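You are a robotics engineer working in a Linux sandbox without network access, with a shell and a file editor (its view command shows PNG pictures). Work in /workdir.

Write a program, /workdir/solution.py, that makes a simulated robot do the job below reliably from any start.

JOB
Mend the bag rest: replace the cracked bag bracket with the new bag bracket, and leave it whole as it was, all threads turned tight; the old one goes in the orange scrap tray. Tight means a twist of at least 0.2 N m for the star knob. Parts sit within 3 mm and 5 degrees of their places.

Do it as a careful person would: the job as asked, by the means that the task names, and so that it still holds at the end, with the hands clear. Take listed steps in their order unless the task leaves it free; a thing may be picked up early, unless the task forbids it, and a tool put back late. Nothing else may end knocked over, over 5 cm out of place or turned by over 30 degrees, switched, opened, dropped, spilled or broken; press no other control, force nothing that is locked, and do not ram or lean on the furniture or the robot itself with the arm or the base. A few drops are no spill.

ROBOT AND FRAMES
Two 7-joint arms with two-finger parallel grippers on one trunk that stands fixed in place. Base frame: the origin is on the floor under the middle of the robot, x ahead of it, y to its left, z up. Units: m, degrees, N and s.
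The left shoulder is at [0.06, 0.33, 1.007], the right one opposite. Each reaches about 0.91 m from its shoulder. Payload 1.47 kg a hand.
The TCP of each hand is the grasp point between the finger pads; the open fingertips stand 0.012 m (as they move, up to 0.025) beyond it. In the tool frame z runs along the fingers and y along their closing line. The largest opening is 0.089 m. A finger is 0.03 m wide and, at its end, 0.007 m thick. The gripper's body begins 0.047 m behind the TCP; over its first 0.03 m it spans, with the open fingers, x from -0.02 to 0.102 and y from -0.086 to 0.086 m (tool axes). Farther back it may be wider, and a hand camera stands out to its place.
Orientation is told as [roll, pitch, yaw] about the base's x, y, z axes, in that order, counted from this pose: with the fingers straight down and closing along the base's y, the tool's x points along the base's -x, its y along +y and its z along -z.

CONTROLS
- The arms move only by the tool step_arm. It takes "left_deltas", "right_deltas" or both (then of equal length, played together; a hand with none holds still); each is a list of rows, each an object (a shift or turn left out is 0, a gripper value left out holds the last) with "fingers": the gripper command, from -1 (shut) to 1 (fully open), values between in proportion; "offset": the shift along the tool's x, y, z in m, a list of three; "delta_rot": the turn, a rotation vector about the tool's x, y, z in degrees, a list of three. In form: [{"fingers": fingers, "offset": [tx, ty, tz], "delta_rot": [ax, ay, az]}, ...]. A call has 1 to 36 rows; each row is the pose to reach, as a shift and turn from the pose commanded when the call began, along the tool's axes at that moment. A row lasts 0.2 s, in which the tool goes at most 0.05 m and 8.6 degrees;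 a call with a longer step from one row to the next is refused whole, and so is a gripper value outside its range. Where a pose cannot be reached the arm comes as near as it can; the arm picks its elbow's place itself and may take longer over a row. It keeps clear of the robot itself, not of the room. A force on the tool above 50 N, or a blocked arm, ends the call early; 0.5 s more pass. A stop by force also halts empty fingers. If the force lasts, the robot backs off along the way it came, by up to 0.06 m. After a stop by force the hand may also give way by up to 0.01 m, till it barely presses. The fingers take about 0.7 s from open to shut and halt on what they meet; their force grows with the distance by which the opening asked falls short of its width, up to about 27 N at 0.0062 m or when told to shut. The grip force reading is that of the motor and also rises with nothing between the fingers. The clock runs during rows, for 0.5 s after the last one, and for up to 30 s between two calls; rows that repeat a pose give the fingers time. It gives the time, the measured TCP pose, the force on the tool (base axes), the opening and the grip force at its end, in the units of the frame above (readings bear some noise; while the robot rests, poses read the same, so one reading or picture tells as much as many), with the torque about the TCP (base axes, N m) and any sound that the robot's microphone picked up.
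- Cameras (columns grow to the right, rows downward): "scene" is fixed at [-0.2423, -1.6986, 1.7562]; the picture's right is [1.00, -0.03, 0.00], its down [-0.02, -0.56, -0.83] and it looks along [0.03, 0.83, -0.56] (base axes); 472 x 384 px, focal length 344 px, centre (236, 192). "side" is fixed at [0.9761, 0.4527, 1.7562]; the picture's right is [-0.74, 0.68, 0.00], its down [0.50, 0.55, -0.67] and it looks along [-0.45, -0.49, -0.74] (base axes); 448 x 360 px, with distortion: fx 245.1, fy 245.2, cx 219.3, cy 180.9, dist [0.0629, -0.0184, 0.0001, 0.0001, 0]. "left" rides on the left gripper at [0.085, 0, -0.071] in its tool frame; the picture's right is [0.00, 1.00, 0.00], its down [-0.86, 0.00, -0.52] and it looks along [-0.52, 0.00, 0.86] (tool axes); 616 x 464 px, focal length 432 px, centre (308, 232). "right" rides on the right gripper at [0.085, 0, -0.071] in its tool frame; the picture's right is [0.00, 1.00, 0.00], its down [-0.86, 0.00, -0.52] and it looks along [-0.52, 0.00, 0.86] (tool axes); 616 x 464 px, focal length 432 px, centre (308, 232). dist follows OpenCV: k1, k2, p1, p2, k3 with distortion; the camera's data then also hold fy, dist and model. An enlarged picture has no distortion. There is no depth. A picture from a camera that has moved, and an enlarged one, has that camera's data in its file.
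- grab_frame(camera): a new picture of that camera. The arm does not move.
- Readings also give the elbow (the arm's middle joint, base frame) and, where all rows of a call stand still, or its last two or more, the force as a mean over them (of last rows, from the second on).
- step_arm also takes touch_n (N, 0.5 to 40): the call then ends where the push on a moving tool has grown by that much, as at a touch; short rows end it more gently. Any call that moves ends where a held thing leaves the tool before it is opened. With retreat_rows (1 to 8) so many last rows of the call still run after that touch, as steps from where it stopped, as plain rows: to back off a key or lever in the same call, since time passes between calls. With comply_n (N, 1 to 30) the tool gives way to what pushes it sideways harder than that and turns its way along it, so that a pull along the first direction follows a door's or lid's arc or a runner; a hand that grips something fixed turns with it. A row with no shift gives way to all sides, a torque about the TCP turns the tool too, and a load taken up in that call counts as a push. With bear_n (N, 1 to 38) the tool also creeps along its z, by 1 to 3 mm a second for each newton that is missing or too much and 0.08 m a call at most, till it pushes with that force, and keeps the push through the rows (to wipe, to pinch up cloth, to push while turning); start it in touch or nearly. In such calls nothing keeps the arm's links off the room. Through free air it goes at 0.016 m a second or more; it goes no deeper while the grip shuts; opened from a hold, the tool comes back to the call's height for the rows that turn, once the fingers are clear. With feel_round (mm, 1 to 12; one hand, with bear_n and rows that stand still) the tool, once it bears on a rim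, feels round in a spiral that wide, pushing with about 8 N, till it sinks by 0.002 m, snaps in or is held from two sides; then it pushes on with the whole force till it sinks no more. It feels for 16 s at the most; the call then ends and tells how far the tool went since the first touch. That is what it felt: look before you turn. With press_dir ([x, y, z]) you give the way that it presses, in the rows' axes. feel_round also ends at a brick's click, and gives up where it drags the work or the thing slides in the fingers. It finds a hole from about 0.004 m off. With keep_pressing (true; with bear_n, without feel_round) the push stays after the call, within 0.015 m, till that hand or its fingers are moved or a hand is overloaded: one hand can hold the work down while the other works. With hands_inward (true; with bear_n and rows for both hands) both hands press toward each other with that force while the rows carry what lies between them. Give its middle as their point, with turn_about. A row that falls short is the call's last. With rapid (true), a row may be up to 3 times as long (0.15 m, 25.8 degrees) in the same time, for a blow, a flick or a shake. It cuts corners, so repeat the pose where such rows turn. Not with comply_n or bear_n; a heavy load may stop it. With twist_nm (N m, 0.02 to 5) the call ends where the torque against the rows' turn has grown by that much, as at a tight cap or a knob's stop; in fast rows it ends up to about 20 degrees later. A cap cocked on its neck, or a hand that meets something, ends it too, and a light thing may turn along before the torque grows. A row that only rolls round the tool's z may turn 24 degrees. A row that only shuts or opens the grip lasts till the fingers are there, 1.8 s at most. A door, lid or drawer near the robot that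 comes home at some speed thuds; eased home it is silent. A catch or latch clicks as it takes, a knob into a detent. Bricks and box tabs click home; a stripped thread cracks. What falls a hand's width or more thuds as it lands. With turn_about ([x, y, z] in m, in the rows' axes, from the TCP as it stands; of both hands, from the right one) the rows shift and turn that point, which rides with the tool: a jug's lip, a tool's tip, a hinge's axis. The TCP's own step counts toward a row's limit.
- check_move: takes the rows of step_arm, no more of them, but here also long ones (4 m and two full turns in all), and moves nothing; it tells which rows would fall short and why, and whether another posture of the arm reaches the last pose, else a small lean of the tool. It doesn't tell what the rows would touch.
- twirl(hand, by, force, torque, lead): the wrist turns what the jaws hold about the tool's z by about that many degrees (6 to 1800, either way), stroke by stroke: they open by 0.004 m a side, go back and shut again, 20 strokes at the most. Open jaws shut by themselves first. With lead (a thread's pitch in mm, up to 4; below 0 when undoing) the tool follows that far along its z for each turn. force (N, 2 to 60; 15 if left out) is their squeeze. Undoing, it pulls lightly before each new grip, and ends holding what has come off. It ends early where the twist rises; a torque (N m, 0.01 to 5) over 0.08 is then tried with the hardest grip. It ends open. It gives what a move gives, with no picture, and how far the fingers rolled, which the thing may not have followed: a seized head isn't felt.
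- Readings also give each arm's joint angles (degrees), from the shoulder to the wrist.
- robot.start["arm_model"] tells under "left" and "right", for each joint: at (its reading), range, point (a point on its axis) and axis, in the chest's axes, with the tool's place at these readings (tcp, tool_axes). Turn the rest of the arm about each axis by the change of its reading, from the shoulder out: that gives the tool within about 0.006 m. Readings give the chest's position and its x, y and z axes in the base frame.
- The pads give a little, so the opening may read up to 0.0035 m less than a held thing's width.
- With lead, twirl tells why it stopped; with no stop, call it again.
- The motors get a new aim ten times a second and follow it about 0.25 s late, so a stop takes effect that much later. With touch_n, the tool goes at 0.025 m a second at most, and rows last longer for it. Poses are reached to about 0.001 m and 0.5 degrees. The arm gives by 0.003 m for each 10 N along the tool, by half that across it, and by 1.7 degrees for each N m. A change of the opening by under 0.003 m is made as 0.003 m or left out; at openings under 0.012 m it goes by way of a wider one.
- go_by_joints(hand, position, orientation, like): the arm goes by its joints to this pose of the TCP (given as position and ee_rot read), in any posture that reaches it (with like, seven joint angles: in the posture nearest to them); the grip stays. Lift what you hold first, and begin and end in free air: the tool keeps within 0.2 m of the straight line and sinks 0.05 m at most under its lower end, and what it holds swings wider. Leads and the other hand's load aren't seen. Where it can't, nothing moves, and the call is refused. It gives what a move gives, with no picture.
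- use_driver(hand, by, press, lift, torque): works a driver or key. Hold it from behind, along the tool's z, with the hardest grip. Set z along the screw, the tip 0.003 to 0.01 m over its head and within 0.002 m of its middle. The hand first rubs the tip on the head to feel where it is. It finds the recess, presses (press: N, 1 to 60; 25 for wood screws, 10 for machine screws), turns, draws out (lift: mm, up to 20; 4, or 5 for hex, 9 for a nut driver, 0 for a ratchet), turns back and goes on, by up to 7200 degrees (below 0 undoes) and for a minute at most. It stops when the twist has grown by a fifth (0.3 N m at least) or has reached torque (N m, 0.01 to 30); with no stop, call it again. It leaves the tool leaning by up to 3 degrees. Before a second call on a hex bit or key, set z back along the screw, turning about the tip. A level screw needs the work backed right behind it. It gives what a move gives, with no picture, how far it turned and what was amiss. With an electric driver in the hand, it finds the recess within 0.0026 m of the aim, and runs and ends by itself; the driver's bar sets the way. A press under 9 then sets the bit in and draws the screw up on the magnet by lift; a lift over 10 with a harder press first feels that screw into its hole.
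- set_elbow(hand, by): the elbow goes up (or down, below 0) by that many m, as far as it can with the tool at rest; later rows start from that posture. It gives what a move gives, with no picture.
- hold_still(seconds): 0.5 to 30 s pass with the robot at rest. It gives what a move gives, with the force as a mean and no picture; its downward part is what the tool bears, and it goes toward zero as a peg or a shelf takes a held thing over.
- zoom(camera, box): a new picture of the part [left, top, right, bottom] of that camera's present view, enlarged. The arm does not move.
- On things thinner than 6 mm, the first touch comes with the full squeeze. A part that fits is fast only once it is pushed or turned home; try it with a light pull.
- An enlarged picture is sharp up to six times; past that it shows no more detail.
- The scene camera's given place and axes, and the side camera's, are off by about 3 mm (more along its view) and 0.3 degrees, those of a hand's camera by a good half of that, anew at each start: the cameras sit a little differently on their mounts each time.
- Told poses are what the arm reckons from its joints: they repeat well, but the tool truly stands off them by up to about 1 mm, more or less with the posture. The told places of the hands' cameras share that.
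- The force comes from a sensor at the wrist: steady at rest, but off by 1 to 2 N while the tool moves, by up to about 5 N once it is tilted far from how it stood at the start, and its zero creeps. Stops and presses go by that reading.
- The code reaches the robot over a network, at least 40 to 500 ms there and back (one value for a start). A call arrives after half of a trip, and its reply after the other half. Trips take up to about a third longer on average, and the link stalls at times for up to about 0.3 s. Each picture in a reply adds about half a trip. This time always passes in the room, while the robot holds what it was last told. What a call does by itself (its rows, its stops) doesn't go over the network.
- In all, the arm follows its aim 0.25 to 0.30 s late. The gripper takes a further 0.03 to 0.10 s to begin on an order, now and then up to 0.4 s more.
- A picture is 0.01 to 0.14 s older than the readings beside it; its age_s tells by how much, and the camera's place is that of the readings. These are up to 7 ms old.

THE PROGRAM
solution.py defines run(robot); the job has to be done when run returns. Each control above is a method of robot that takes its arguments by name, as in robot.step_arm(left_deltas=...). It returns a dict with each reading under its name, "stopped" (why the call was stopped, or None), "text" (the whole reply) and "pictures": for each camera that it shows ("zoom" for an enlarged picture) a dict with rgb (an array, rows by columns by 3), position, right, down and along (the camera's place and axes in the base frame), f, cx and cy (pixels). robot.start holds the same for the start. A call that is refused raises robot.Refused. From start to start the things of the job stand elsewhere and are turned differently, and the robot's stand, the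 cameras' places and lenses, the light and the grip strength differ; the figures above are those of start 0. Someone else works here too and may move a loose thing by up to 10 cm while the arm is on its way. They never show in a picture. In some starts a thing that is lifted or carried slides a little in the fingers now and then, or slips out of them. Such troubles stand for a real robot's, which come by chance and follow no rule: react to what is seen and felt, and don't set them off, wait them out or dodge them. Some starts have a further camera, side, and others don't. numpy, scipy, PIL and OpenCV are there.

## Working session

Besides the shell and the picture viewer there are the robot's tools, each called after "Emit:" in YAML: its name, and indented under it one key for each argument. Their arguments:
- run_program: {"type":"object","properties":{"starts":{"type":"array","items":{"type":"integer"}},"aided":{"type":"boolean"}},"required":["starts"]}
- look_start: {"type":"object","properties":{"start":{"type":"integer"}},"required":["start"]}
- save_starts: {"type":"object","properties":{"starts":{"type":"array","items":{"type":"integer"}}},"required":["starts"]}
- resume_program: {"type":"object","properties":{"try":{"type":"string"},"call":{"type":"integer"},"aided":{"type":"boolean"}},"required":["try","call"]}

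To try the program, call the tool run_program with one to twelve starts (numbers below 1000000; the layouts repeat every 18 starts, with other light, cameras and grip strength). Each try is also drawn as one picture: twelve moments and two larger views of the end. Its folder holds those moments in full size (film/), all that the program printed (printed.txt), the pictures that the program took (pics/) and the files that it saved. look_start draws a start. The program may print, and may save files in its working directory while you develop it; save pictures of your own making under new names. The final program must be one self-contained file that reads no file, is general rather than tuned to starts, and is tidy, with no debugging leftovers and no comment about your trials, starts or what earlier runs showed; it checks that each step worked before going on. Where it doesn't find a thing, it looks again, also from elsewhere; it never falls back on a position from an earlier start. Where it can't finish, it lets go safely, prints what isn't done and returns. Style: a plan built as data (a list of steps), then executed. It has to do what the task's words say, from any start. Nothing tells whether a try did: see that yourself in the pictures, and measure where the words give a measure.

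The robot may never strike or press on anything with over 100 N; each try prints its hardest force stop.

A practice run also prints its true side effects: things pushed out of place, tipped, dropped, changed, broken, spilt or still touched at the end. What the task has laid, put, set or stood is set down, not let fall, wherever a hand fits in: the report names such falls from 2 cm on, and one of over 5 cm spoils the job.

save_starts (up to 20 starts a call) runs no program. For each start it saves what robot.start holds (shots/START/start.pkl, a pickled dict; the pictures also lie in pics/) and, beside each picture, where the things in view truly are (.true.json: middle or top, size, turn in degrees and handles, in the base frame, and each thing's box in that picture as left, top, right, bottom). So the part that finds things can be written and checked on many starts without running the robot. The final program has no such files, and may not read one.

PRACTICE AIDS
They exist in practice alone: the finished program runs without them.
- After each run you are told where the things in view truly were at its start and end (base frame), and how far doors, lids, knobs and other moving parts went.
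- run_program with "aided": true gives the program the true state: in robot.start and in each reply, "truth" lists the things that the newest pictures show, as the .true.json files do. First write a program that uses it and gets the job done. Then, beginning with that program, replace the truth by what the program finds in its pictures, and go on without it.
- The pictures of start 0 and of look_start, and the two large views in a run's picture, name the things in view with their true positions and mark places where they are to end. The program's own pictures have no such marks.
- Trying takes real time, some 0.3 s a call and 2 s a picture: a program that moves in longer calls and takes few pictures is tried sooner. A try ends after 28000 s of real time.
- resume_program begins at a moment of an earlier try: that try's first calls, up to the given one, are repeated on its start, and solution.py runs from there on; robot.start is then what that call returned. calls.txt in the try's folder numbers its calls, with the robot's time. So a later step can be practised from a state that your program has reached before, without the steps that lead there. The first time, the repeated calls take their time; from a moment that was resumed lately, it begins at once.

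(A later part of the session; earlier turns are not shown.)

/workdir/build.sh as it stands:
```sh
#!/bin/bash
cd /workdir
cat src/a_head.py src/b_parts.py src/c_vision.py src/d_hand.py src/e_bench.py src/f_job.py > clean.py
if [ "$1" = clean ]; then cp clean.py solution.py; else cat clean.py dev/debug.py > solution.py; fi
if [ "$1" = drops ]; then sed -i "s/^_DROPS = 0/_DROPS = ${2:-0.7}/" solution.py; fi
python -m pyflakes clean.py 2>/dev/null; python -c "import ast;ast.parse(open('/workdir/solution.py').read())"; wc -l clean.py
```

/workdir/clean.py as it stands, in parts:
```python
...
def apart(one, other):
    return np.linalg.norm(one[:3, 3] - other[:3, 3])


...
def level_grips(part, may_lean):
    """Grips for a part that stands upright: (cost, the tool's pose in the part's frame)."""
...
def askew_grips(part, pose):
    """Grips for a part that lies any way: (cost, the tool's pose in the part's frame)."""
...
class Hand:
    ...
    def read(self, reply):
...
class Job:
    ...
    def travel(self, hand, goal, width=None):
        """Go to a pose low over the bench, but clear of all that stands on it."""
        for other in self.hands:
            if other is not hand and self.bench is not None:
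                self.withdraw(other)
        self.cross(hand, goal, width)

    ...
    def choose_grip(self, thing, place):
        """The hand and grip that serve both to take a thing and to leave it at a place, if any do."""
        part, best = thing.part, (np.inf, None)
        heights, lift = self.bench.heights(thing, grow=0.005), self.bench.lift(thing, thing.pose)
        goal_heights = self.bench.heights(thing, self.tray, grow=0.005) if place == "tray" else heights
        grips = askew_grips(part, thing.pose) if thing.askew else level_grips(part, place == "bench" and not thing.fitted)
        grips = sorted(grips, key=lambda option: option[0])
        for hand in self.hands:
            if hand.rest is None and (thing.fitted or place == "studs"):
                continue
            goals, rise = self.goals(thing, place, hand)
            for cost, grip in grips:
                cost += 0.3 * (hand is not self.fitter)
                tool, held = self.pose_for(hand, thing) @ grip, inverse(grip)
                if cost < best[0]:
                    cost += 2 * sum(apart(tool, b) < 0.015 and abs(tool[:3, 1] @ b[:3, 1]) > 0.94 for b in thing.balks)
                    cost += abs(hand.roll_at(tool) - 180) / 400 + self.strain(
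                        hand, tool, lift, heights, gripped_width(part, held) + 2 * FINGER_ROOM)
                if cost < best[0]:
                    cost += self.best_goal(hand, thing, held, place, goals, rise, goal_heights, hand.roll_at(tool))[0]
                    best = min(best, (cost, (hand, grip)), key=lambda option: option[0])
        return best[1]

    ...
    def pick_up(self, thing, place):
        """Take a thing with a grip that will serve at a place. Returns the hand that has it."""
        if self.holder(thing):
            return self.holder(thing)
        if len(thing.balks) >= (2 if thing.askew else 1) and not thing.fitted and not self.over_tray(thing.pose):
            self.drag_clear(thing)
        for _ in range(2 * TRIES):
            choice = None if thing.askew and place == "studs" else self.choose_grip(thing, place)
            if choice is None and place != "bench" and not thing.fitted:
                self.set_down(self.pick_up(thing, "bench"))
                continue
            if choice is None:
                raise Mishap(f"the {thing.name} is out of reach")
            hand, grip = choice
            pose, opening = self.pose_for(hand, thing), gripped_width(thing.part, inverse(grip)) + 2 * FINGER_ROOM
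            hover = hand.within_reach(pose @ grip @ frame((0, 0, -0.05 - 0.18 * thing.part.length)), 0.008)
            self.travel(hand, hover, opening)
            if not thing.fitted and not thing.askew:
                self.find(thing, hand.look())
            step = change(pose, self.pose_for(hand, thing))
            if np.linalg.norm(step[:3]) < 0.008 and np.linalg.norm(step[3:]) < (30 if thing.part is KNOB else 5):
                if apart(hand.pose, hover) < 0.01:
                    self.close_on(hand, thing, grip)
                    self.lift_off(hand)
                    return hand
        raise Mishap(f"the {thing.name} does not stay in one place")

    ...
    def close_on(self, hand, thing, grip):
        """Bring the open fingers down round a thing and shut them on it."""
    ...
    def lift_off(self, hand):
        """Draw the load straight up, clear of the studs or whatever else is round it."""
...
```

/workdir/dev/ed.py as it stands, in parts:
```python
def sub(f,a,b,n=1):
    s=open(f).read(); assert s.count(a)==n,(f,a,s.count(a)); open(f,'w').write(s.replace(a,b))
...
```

```bash
cd /workdir && cat dev/debug.py; cat dev/ed.py; cat dev/show.sh; ls; ls runs 2>/dev/null | tail
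```

```text
# ======== development logging (not part of the final program)
import pickle as _pk, time as _time, builtins as _bi, traceback as _tb
_LOG = open('debug.txt', 'w'); _N = [0, 0.0]; _TRUTH = {}; _META = []; _FITS = []
def _P(T): return 'None' if T is None else f"({T[0,3]:.4f},{T[1,3]:.4f},{T[2,3]:.4f} y{heading(T):.1f} t{tilt(T):.1f})"
def _log(*a): _bi.print(f"[{_N[0]} {_N[1]:.0f}s]", *a, file=_LOG, flush=True)
def print(*a): _bi.print(f"[{_N[0]} {_N[1]:.0f}s]", *a); _log('!!', *a)
_SHORT = {'new bag bracket': 'new', 'cracked bag bracket': 'old', 'clamp plate': 'plate', 'star knob': 'knob', 'orange scrap tray': 'tray'}
class _Proxy:
    def __init__(s, r): s._r = r; s.start = r.start; s.Refused = r.Refused
    def __getattr__(s, name):
        f = getattr(s._r, name)
        def call(**kw):
            _N[0] += 1
            r = f(**kw)
            _N[1] = r.get('t', _N[1])
            if name == 'grab_frame':
                t = r.get('truth')
                if t:
                    t = t['things'] if isinstance(t, dict) else t
                    _TRUTH['now'] = t
                    _log('   truth', ' '.join(f"{_SHORT[x['name']]}({x['centre'][0]:.3f},{x['centre'][1]:.3f},{x['centre'][2]-(x['size'][2]/2 if x['tilt'] < 4 else 0):.3f} y{x['yaw']:.0f} t{x['tilt']})" for x in t if x['name'] in _SHORT))
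            else:
                h = 'left' if ('left_deltas' in kw or kw.get('hand') == 'left') else 'right'
                if name == 'hold_still': h = _TRUTH.get('hand', h)
                _TRUTH['hand'] = h
                rows = kw.get(h + '_deltas', [])
                o = {k: v for k, v in kw.items() if not k.endswith('deltas') and k != 'press_dir'}
                extra = [l for l in r['text'].split('\n') if not l.startswith(('left_', 'right_', 'chest', 't:', 'truth', 'stopped', 'right joints', 'left joints'))]
                _log('     .', h[0], name[:4], len(rows), o or '', r[h + '_position'], r[h + '_ee_rot'], 'F', r[h + '_ft_force'], 'Tz', r[h + '_torque'][2], 'w', r[h + '_gripper_width'], 'g', round(r[h + '_grip_force']), 'j', ','.join(str(round(x)) for x in r[h + '_joint angles']), ('STOP ' + r['stopped'][:110]) if r['stopped'] else '', ' '.join(extra)[:200])
            return r
        return call
_look = Hand.look
def _look2(self):
    v = _look(self); v.n = _N[0]
    _META.append(dict(n=_N[0], side=self.side, tool=self.pose, width=self.width, err=self.camera_error, held=self.held, load=self.load and self.load.name, truth=_TRUTH.get('now'), rest=self.rest))
    _pk.dump((_META, _FITS), open('meta.pkl', 'wb'))
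    return v
Hand.look = _look2
_fit = fit_edges; _QUIET = [0]
def fit_edges(views, edges, pose, spread):
    r = _fit(views, edges, pose, spread)
    name = {id(KNOB.hole): 'HOLE', id(KNOB.edges): 'KNOB', id(PLATE.edges): 'PLATE', id(BRACKET.edges): 'BRACKET', id(TRAY.edges): 'TRAY'}[id(edges)]
    if not _QUIET[0]:
        _FITS.append((getattr(views[0], 'n', 0), name, pose, spread, r))
        d = inverse(pose) @ r[0]
        _log('   fit', name, _P(r[0]), f"m{r[1]:.2f} s{r[2]:.2f} d", np.round(d[:3, 3] * 1e3, 1), np.round(Rotation.from_matrix(d[:3, :3]).as_rotvec(degrees=True), 1))
    return r
_search = search_edges
def search_edges(views, part, poses, spread, count):
    _QUIET[0] = 1; t = _time.process_time(); r = _search(views, part, poses, spread, count); _QUIET[0] = 0
    _log('   search', len(views), len(poses), f"{_time.process_time()-t:.1f}s", [f"{_P(p)} m{m:.2f} s{s:.2f}" for p, m, s in r[:3]])
    return r
_HUNTS = []
_fallen = Job.sight_fallen
def _fallen2(self, thing, near, views):
    b = self.bench
    h = dict(name=thing.name, near=near, ns=[v.n for v in views], rest=self.rest, poses={t.name: t.pose for t in self.things.values()}, ground=b.ground, corner=b.corner, front=b.front, truth=_TRUTH.get('now'))
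    h['found'] = r = _fallen(self, thing, near, views)
    _HUNTS.append(h); _pk.dump(_HUNTS, open('hunts.pkl', 'wb'))
    return r
Job.sight_fallen = _fallen2
_DROPS = 0
_follow = Hand.follow; _DROPPED = {}; _RNG = []
def _follow2(self, poses, width=None, **o):
    if not _RNG: _RNG.append(np.random.default_rng(int(abs(self.robot.start['right_position'][0] * 1e4 + self.robot.start['left_position'][1] * 1e7))))
    if _DROPS and self.load is not None and not o and len(poses) > 6:
        key = self.load.name, _STEP[0]
        if _DROPPED.get(key, 0) < 1 and _RNG[0].random() < _DROPS * (0.6 if self.load.part is KNOB else 1):
            _DROPPED[key] = _DROPPED.get(key, 0) + 1
            k = min(len(poses) - 3, int(_RNG[0].exponential(2.0)) + 1)
            _log('INDUCED DROP', key, k, len(poses))
            self.play([(*np.split(change(self.aim, p), 2), None if i < k else self.width + 0.012) for i, p in enumerate(poses[:k + 2])])
    return _follow(self, poses, width, **o)
Hand.follow = _follow2
_STEP = ['']
def _fake_move(job, thing):
    key = thing.name, 'move'
    if _DROPS and key not in _DROPPED and not thing.fitted and not thing.askew and not thing.lost and not job.holder(thing):
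        _DROPPED[key] = 1
        if _RNG[0].random() < (1.0 if thing.part is TRAY else 0.4):
            room = job.bench.room(thing)
            for _ in range(300):
                a, r = _RNG[0].uniform(0, 6.28), _RNG[0].uniform(0.02, 0.10)
                pose = frame((r * np.cos(a), r * np.sin(a), 0)) @ thing.pose @ frame(yaw=_RNG[0].uniform(-25, 25))
                if room[job.bench.index(placed(pose, thing.part.points))].min() > 0.01:
                    _log('FAKED MOVE', thing.name, _P(thing.pose), _P(pose)); thing.pose = pose; break
_fit_step, _scrap, _screw = Job.fit, Job.scrap, Job.screw_on
def _wrap(f, tray=False):
    def g(job, name): _fake_move(job, job.tray if tray else job.things[name]); return f(job, name)
    return g
_W = {Job.fit: _wrap(Job.fit), Job.screw_on: _wrap(Job.screw_on), Job.scrap: _wrap(Job.scrap, True)}
PLAN[:] = [(w, _W.get(a, a), *r) for w, a, *r in PLAN]
_crack = shows_crack
def shows_crack(view, pose):
    r = _crack(view, pose); _log('   crack', r); return r
def _trace(name):
    f = getattr(Job, name); static = isinstance(Job.__dict__[name], staticmethod)
    def show(x):
        if isinstance(x, np.ndarray) and x.shape == (4, 4): return _P(x)
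        if isinstance(x, Thing): return x.name
        if isinstance(x, Hand): return x.side
        if isinstance(x, (float, np.floating)): return f"{x:.4f}"
        if isinstance(x, tuple): return '(' + ' '.join(map(show, x)) + ')'
        return str(x)[:30] if isinstance(x, (str, int, bool, np.bool_, type(None))) else '_'
    def g(*a, **k):
        r = f(*a, **k)
        _log(' <', name, *[show(x) for x in a[0 if static else 1:]], '->', show(r))
        if name == 'calibrate': _log('     rest', _P(a[1].rest), 'cam', np.round(a[1].camera_error * ([1e3] * 3 + [1] * 3), 2), len(a[2]))
        if name == 'map_bench': b = a[0].bench; _pk.dump((b.ground, b.heights(), b.corner, b.front), open('map.pkl', 'wb'))
        return r
    setattr(Job, name, staticmethod(g) if static else g)
for _n in ('sight', 'sight_fallen', 'drag_clear', 'leave', 'calibrate', 'knob_excess', 'choose_grip', 'pick_up', 'check_grip', 'carry', 'lower', 'set_down', 'slip_on', 'comes_free', 'unscrew', 'tighten', 'recover', 'map_bench'):
    if _n in Job.__dict__: _trace(_n)
_attempt = attempt
def attempt(robot, what, action, *a):
    if what != 'let go safely': _STEP[0] = what
    _log('==', what); return _attempt(robot, what, action, *a)
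_run = run
def run(robot):
    try: _run(_Proxy(robot))
    except Exception: print(_tb.format_exc()[-900:])
    _pk.dump((_META, _FITS), open('meta.pkl', 'wb'))
    print('cpu', round(_time.process_time()))
def sub(f,a,b,n=1):
    s=open(f).read(); assert s.count(a)==n,(f,a,s.count(a)); open(f,'w').write(s.replace(a,b))
def between(f,a,b,new):
    s=open(f).read(); assert s.count(a)==1,(f,a,s.count(a)); i=s.index(a); k=s.index(b,i+1); open(f,'w').write(s[:i]+new+s[k:])
A,B,v,h,e,j=('/workdir/src/'+n+'.py' for n in ('a_head','b_parts','c_vision','d_hand','e_bench','f_job'))
#!/bin/bash
awk -v a=$2 -v b=$3 '{n=substr($1,2)+0} n>=a&&n<=b' /workdir/runs/$1/debug.txt | grep -v "${5:-truth}" | sed 's/     \. /. /; s/stopped in row/row/; s/the force on the tool changed by as much as was asked.*/touch/' | cut -c1-${4:-200}
build.sh
clean.py
dev
mont.py
pics
runs
shots
solution.py
src
start0
tab.py
026_start70
026_start71
026_start72
026_start73
027_start74
027_start75
027_start77
027_start81
027_start82
027_start84
```

```bash
cd /workdir && python - <<'E'
exec(open('dev/ed.py').read())
sub(j,'''                if apart(hand.pose, hover) < 0.01:
                    self.close_on(hand, thing, grip)
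                    self.lift_off(hand)
                    return hand
''','''                if apart(hand.pose, hover) > 0.01:
                    self.travel(hand, hover, opening)
                self.close_on(hand, thing, grip)
                self.lift_off(hand)
                return hand
''')
sub(j,'''        grips = askew_grips(part, thing.pose) if thing.askew else level_grips(part, place == "bench" and not thing.fitted)
        grips = sorted(grips, key=lambda option: option[0])
''','''        may_lean = place == "bench" and not thing.fitted
        grips = askew_grips(part, thing.pose) if thing.askew else level_grips(part, may_lean)
        grips = sorted(grips, key=lambda option: option[0])
''')
E
./build.sh drops 0.000001; awk 'length>120' clean.py; grep -n -B3 '^# -----' clean.py | head -60; python -m pyflakes clean.py; python -m pycodestyle --max-line-length=120 clean.py 2>&1 | head
```

```text
1546 clean.py
44-    """Something did not go as planned; the step may be tried again."""
45-
46-
47:# ---------------------------------------------------------------- frames
--
116-    return np.stack([radius * np.cos(angles), radius * np.sin(angles), np.full(count, height)], 1)
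117-
118-
119:# ---------------------------------------------------------------- shapes
--
284-    excess = max(0, np.degrees(np.arctan2(np.linalg.norm(axis), -along[2])) - lean)
285-    pose = nudged(np.eye(4), [0, 0, 0, *(excess * axis / np.linalg.norm(axis))])[0]
286-    return frame(-middle(part, pose) * (1, 1, 0) - (0, 0, placed(pose, part.points)[:, 2].min())) @ pose
287:# ---------------------------------------------------------------- seeing
--
562-    return poses[shown > (0.6 if part is KNOB else 0.85) * np.maximum(in_view, len(line))]
563-
564-
565:# ---------------------------------------------------------------- one arm
--
719-        return (self.pose @ self.held)[2, 3]
720-
721-
722:# ---------------------------------------------------------------- the bench
--
830-        return [frame((*place, self.top), yaw) for place, yaw in spots]
831-
832-
833:# ---------------------------------------------------------------- the job
python3.13: No module named pycodestyle
python3.13: No module named pyflakes
```

```bash
cd /workdir && printf '\n\n' >> src/b_parts.py && ./build.sh drops 0.000001 && sed -n 284,290p clean.py && mkdir -p dev/src_028 && cp src/*.py dev/src_028/
```

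```text
1548 clean.py
    excess = max(0, np.degrees(np.arctan2(np.linalg.norm(axis), -along[2])) - lean)
    pose = nudged(np.eye(4), [0, 0, 0, *(excess * axis / np.linalg.norm(axis))])[0]
    return frame(-middle(part, pose) * (1, 1, 0) - (0, 0, placed(pose, part.points)[:, 2].min())) @ pose


# ---------------------------------------------------------------- seeing
```

Emit:
run_program:
  starts: [77,81,82,84,74,75]
  aided: true

```text
start 77: the program ran to its end; ended at 645 s after 297 calls; force stops 0; side effects: none; picture: runs/028_start77/film.png
truly, at the start (base frame, m): new bag bracket middle [0.621, -0.288, 0.765], turned -35.0 degrees; clamp plate middle [0.68, -0.075, 0.802], turned -90.0 degrees; star knob middle [0.68, -0.109, 0.815], turned -90.0 degrees; cracked bag bracket middle [0.68, -0.075, 0.807], turned -90.0 degrees; scrap top [0.681, 0.121, 0.744], turned 5.0 degrees; green grinding wheel middle [0.65, 0.285, 0.78], turned -90.0 degrees; round wooden prop middle [0.65, 0.285, 0.755], turned -90.0 degrees; reducing bush middle [0.57, 0.375, 0.749], turned -90.0 degrees; orange scrap tray middle [0.681, 0.121, 0.755], turned 5.0 degrees; green plug middle [0.547, -0.454, 0.746], turned 0.0 degrees; brass hand nut middle [0.645, 0.388, 0.748], turned -90.0 degrees; paper blotter middle [0.585, 0.46, 0.758], turned -90.0 degrees; yellow plug middle [0.596, -0.46, 0.746], turned 180.0 degrees; red plug middle [0.635, -0.439, 0.746], turned 0.0 degrees
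truly, at the end (base frame, m): new bag bracket middle [0.68, -0.076, 0.807], turned -90.0 degrees; clamp plate middle [0.68, -0.075, 0.802], turned -90.0 degrees; star knob middle [0.68, -0.041, 0.815], turned -116.0 degrees; star knob middle [0.68, -0.109, 0.815], turned -93.0 degrees; cracked bag bracket middle [0.678, 0.121, 0.769], turned -175.0 degrees; scrap top [0.681, 0.121, 0.744], turned 5.0 degrees; reducing bush middle [0.57, 0.375, 0.749], turned -90.0 degrees; green plug middle [0.547, -0.454, 0.746], turned 0.0 degrees; paper blotter middle [0.585, 0.46, 0.758], turned -90.0 degrees; green grinding wheel middle [0.65, 0.285, 0.78], turned -90.0 degrees; brass hand nut middle [0.645, 0.388, 0.748], turned -90.0 degrees; blotter rest middle [0.585, 0.505, 0.751], turned -90.0 degrees; round wooden prop middle [0.65, 0.285, 0.755], turned -90.0 degrees; red plug middle [0.635, -0.439, 0.746], turned 0.0 degrees; paper blotter middle [0.585, 0.55, 0.758], turned -90.0 degrees; blue plug middle [0.679, -0.434, 0.746], turned 0.0 degrees
[119 290s] Trouble (lay the cracked bracket in the scrap tray): the tray is not where it was
[296 640s] Done: the new bracket is fitted, both knobs are tight and the cracked bracket is in the tray.
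[297 645s] cpu 21

start 81: the program ran to its end; ended at 656 s after 285 calls; force stops 0; side effects: none; picture: runs/028_start81/film.png
truly, at the start (base frame, m): new bag bracket middle [0.624, -0.158, 0.765], turned -99.0 degrees; clamp plate middle [0.73, -0.125, 0.802], turned -90.0 degrees; star knob middle [0.73, -0.091, 0.815], turned -90.0 degrees; star knob middle [0.73, -0.159, 0.815], turned -90.0 degrees; cracked bag bracket middle [0.73, -0.125, 0.807], turned -90.0 degrees; scrap top [0.704, 0.092, 0.744], turned -6.0 degrees; green grinding wheel middle [0.7, 0.235, 0.78], turned -90.0 degrees; orange scrap tray middle [0.704, 0.092, 0.755], turned -6.0 degrees; reducing bush middle [0.62, 0.325, 0.749], turned -90.0 degrees; round wooden prop middle [0.7, 0.235, 0.755], turned -90.0 degrees; green plug middle [0.597, -0.504, 0.746], turned 0.0 degrees; yellow plug middle [0.646, -0.511, 0.746], turned 180.0 degrees; brass hand nut middle [0.695, 0.338, 0.748], turned -90.0 degrees
truly, at the end (base frame, m): new bag bracket middle [0.729, -0.126, 0.807], turned -90.0 degrees; clamp plate middle [0.73, -0.125, 0.802], turned -90.0 degrees; star knob middle [0.73, -0.159, 0.815], turned -176.0 degrees; cracked bag bracket middle [0.717, 0.091, 0.769], turned 174.0 degrees; scrap top [0.713, 0.091, 0.744], turned -6.0 degrees; reducing bush middle [0.62, 0.325, 0.749], turned -90.0 degrees; paper blotter middle [0.635, 0.41, 0.758], turned -90.0 degrees; green plug middle [0.597, -0.504, 0.746], turned 0.0 degrees; blotter rest middle [0.635, 0.455, 0.751], turned -90.0 degrees; green grinding wheel middle [0.7, 0.235, 0.78], turned -90.0 degrees; brass hand nut middle [0.695, 0.338, 0.748], turned -90.0 degrees; round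 wooden prop middle [0.7, 0.235, 0.755], turned -90.0 degrees
[108 265s] Trouble (lay the cracked bracket in the scrap tray): the cracked bracket stops short of the tray's floor
[284 651s] Done: the new bracket is fitted, both knobs are tight and the cracked bracket is in the tray.
[285 656s] cpu 18

start 82: the program ran to its end; ended at 683 s after 291 calls; force stops 0; side effects: none; picture: runs/028_start82/film.png
truly, at the start (base frame, m): new bag bracket middle [0.665, -0.306, 0.765], turned 10.0 degrees; clamp plate middle [0.68, -0.075, 0.802], turned -90.0 degrees; star knob middle [0.68, -0.041, 0.815], turned -90.0 degrees; star knob middle [0.68, -0.109, 0.815], turned -90.0 degrees; cracked bag bracket middle [0.68, -0.075, 0.807], turned -90.0 degrees; scrap top [0.713, 0.123, 0.744], turned -6.0 degrees; green grinding wheel middle [0.65, 0.285, 0.78], turned -90.0 degrees; green plug middle [0.547, -0.454, 0.746], turned 0.0 degrees; round wooden prop middle [0.65, 0.285, 0.755], turned -90.0 degrees; orange scrap tray middle [0.713, 0.123, 0.755], turned -6.0 degrees; yellow plug middle [0.596, -0.46, 0.746], turned 180.0 degrees; reducing bush middle [0.57, 0.375, 0.749], turned -90.0 degrees; red plug middle [0.635, -0.439, 0.746], turned 0.0 degrees
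truly, at the end (base frame, m): new bag bracket middle [0.681, -0.075, 0.807], turned 90.0 degrees; clamp plate middle [0.68, -0.076, 0.802], turned -90.0 degrees; star knob middle [0.68, -0.041, 0.815], turned -125.0 degrees; star knob middle [0.68, -0.109, 0.815], turned -92.0 degrees; cracked bag bracket middle [0.716, 0.122, 0.769], turned -6.0 degrees; scrap top [0.713, 0.123, 0.744], turned -6.0 degrees; reducing bush middle [0.57, 0.375, 0.749], turned -90.0 degrees; green plug middle [0.547, -0.454, 0.746], turned 0.0 degrees; paper blotter middle [0.585, 0.46, 0.758], turned -90.0 degrees; green grinding wheel middle [0.65, 0.285, 0.78], turned -90.0 degrees; brass hand nut middle [0.645, 0.388, 0.748], turned -90.0 degrees; blotter rest middle [0.585, 0.505, 0.751], turned -90.0 degrees; round wooden prop middle [0.65, 0.285, 0.755], turned -90.0 degrees; red plug middle [0.635, -0.439, 0.746], turned 0.0 degrees; paper blotter middle [0.585, 0.55, 0.758], turned -90.0 degrees; blue plug middle [0.679, -0.434, 0.746], turned 0.0 degrees
[116 302s] Trouble (lay the cracked bracket in the scrap tray): the tray is not where it was
[290 678s] Done: the new bracket is fitted, both knobs are tight and the cracked bracket is in the tray.
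[291 683s] cpu 21

start 84: the program ran to its end; ended at 665 s after 291 calls; force stops 0; side effects: none; picture: runs/028_start84/film.png
truly, at the start (base frame, m): new bag bracket middle [0.575, -0.097, 0.765], turned -74.0 degrees; clamp plate middle [0.68, -0.025, 0.802], turned -90.0 degrees; star knob middle [0.68, 0.009, 0.815], turned -90.0 degrees; star knob middle [0.68, -0.059, 0.815], turned -90.0 degrees; cracked bag bracket middle [0.68, -0.025, 0.807], turned -90.0 degrees; scrap top [0.669, 0.162, 0.744], turned -8.0 degrees; green plug middle [0.547, -0.404, 0.746], turned 0.0 degrees; yellow plug middle [0.597, -0.41, 0.746], turned 180.0 degrees; red plug middle [0.635, -0.389, 0.746], turned 0.0 degrees
truly, at the end (base frame, m): new bag bracket middle [0.681, -0.025, 0.807], turned -90.0 degrees; clamp plate middle [0.68, -0.025, 0.802], turned -90.0 degrees; star knob middle [0.68, -0.059, 0.815], turned -94.0 degrees; cracked bag bracket middle [0.671, 0.162, 0.769], turned -8.0 degrees; scrap top [0.669, 0.162, 0.744], turned -8.0 degrees; green plug middle [0.547, -0.404, 0.746], turned 0.0 degrees; yellow plug middle [0.597, -0.41, 0.746], turned 180.0 degrees; green grinding wheel middle [0.65, 0.335, 0.78], turned -90.0 degrees; red plug middle [0.635, -0.389, 0.746], turned 0.0 degrees; round wooden prop middle [0.65, 0.335, 0.755], turned -90.0 degrees; brass hand nut middle [0.645, 0.438, 0.748], turned -90.0 degrees; blue plug middle [0.679, -0.384, 0.746], turned 0.0 degrees; blotter rest middle [0.585, 0.555, 0.751], turned -90.0 degrees; orange scrap tray middle [0.669, 0.162, 0.755], turned -8.0 degrees
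[120 299s] Trouble (lay the cracked bracket in the scrap tray): the tray is not where it was
[290 660s] Done: the new bracket is fitted, both knobs are tight and the cracked bracket is in the tray.
[291 665s] cpu 15

start 74: the program ran to its end; ended at 738 s after 296 calls; force stops 0; side effects: none; picture: runs/028_start74/film.png
truly, at the start (base frame, m): new bag bracket middle [0.692, -0.284, 0.765], turned -178.0 degrees; clamp plate middle [0.68, -0.075, 0.802], turned -90.0 degrees; star knob middle [0.68, -0.041, 0.815], turned -90.0 degrees; star knob middle [0.68, -0.109, 0.815], turned -90.0 degrees; cracked bag bracket middle [0.68, -0.075, 0.807], turned -90.0 degrees; scrap top [0.689, 0.139, 0.744], turned 9.0 degrees
truly, at the end (base frame, m): new bag bracket middle [0.681, -0.075, 0.807], turned -90.0 degrees; clamp plate middle [0.681, -0.074, 0.802], turned -90.0 degrees; star knob middle [0.68, -0.041, 0.815], turned -129.0 degrees; star knob middle [0.68, -0.109, 0.815], turned -90.0 degrees; cracked bag bracket middle [0.692, 0.14, 0.769], turned 9.0 degrees; scrap top [0.689, 0.139, 0.744], turned 9.0 degrees; reducing bush middle [0.57, 0.375, 0.749], turned -90.0 degrees; green plug middle [0.547, -0.454, 0.746], turned 0.0 degrees; paper blotter middle [0.585, 0.46, 0.758], turned -90.0 degrees; green grinding wheel middle [0.65, 0.285, 0.78], turned -90.0 degrees; brass hand nut middle [0.645, 0.388, 0.748], turned -90.0 degrees; blotter rest middle [0.585, 0.505, 0.751], turned -90.0 degrees; round wooden prop middle [0.65, 0.285, 0.755], turned -90.0 degrees; red plug middle [0.635, -0.439, 0.746], turned 0.0 degrees; blue plug middle [0.679, -0.434, 0.746], turned 0.0 degrees
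[115 318s] Trouble (lay the cracked bracket in the scrap tray): the tray is not where it was
[295 732s] Done: the new bracket is fitted, both knobs are tight and the cracked bracket is in the tray.
[296 738s] cpu 22

start 75: the program ran to its end; ended at 648 s after 289 calls; force stops 0; side effects: none; picture: runs/028_start75/film.png
truly, at the start (base frame, m): new bag bracket middle [0.579, -0.096, 0.765], turned 103.0 degrees; clamp plate middle [0.68, -0.025, 0.802], turned -90.0 degrees; star knob middle [0.68, 0.009, 0.815], turned -90.0 degrees; star knob middle [0.68, -0.059, 0.815], turned -90.0 degrees; cracked bag bracket middle [0.68, -0.025, 0.807], turned -90.0 degrees; scrap top [0.657, 0.181, 0.744], turned 17.0 degrees; orange scrap tray middle [0.657, 0.181, 0.755], turned 17.0 degrees; green grinding wheel middle [0.65, 0.335, 0.78], turned -90.0 degrees; green plug middle [0.547, -0.404, 0.746], turned 0.0 degrees; round wooden prop middle [0.65, 0.335, 0.755], turned -90.0 degrees; yellow plug middle [0.597, -0.41, 0.746], turned 180.0 degrees; red plug middle [0.635, -0.389, 0.746], turned 0.0 degrees; reducing bush middle [0.57, 0.425, 0.749], turned -90.0 degrees
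truly, at the end (base frame, m): new bag bracket middle [0.68, -0.024, 0.807], turned 90.0 degrees; clamp plate middle [0.68, -0.026, 0.802], turned -90.0 degrees; star knob middle [0.68, 0.009, 0.815], turned -101.0 degrees; star knob middle [0.68, -0.059, 0.815], turned -124.0 degrees; cracked bag bracket middle [0.657, 0.181, 0.769], turned -163.0 degrees; scrap top [0.657, 0.181, 0.744], turned 17.0 degrees; green plug middle [0.547, -0.404, 0.746], turned 0.0 degrees; reducing bush middle [0.57, 0.425, 0.749], turned -90.0 degrees; green grinding wheel middle [0.65, 0.335, 0.78], turned -90.0 degrees; yellow plug middle [0.597, -0.41, 0.746], turned 180.0 degrees; paper blotter middle [0.585, 0.51, 0.758], turned -90.0 degrees; round wooden prop middle [0.65, 0.335, 0.755], turned -90.0 degrees; red plug middle [0.635, -0.389, 0.746], turned 0.0 degrees; brass hand nut middle [0.645, 0.438, 0.748], turned -90.0 degrees; blue plug middle [0.679, -0.384, 0.746], turned 0.0 degrees; blotter rest middle [0.585, 0.555, 0.751], turned -90.0 degrees
[110 281s] Trouble (lay the cracked bracket in the scrap tray): the tray is not where it was
[288 643s] Done: the new bracket is fitted, both knobs are tight and the cracked bracket is in the tray.
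[289 648s] cpu 16
```

```bash
cd /workdir && ./build.sh clean && grep -c truth solution.py; grep -n "open(" solution.py
```

```text
1548 clean.py
0
```

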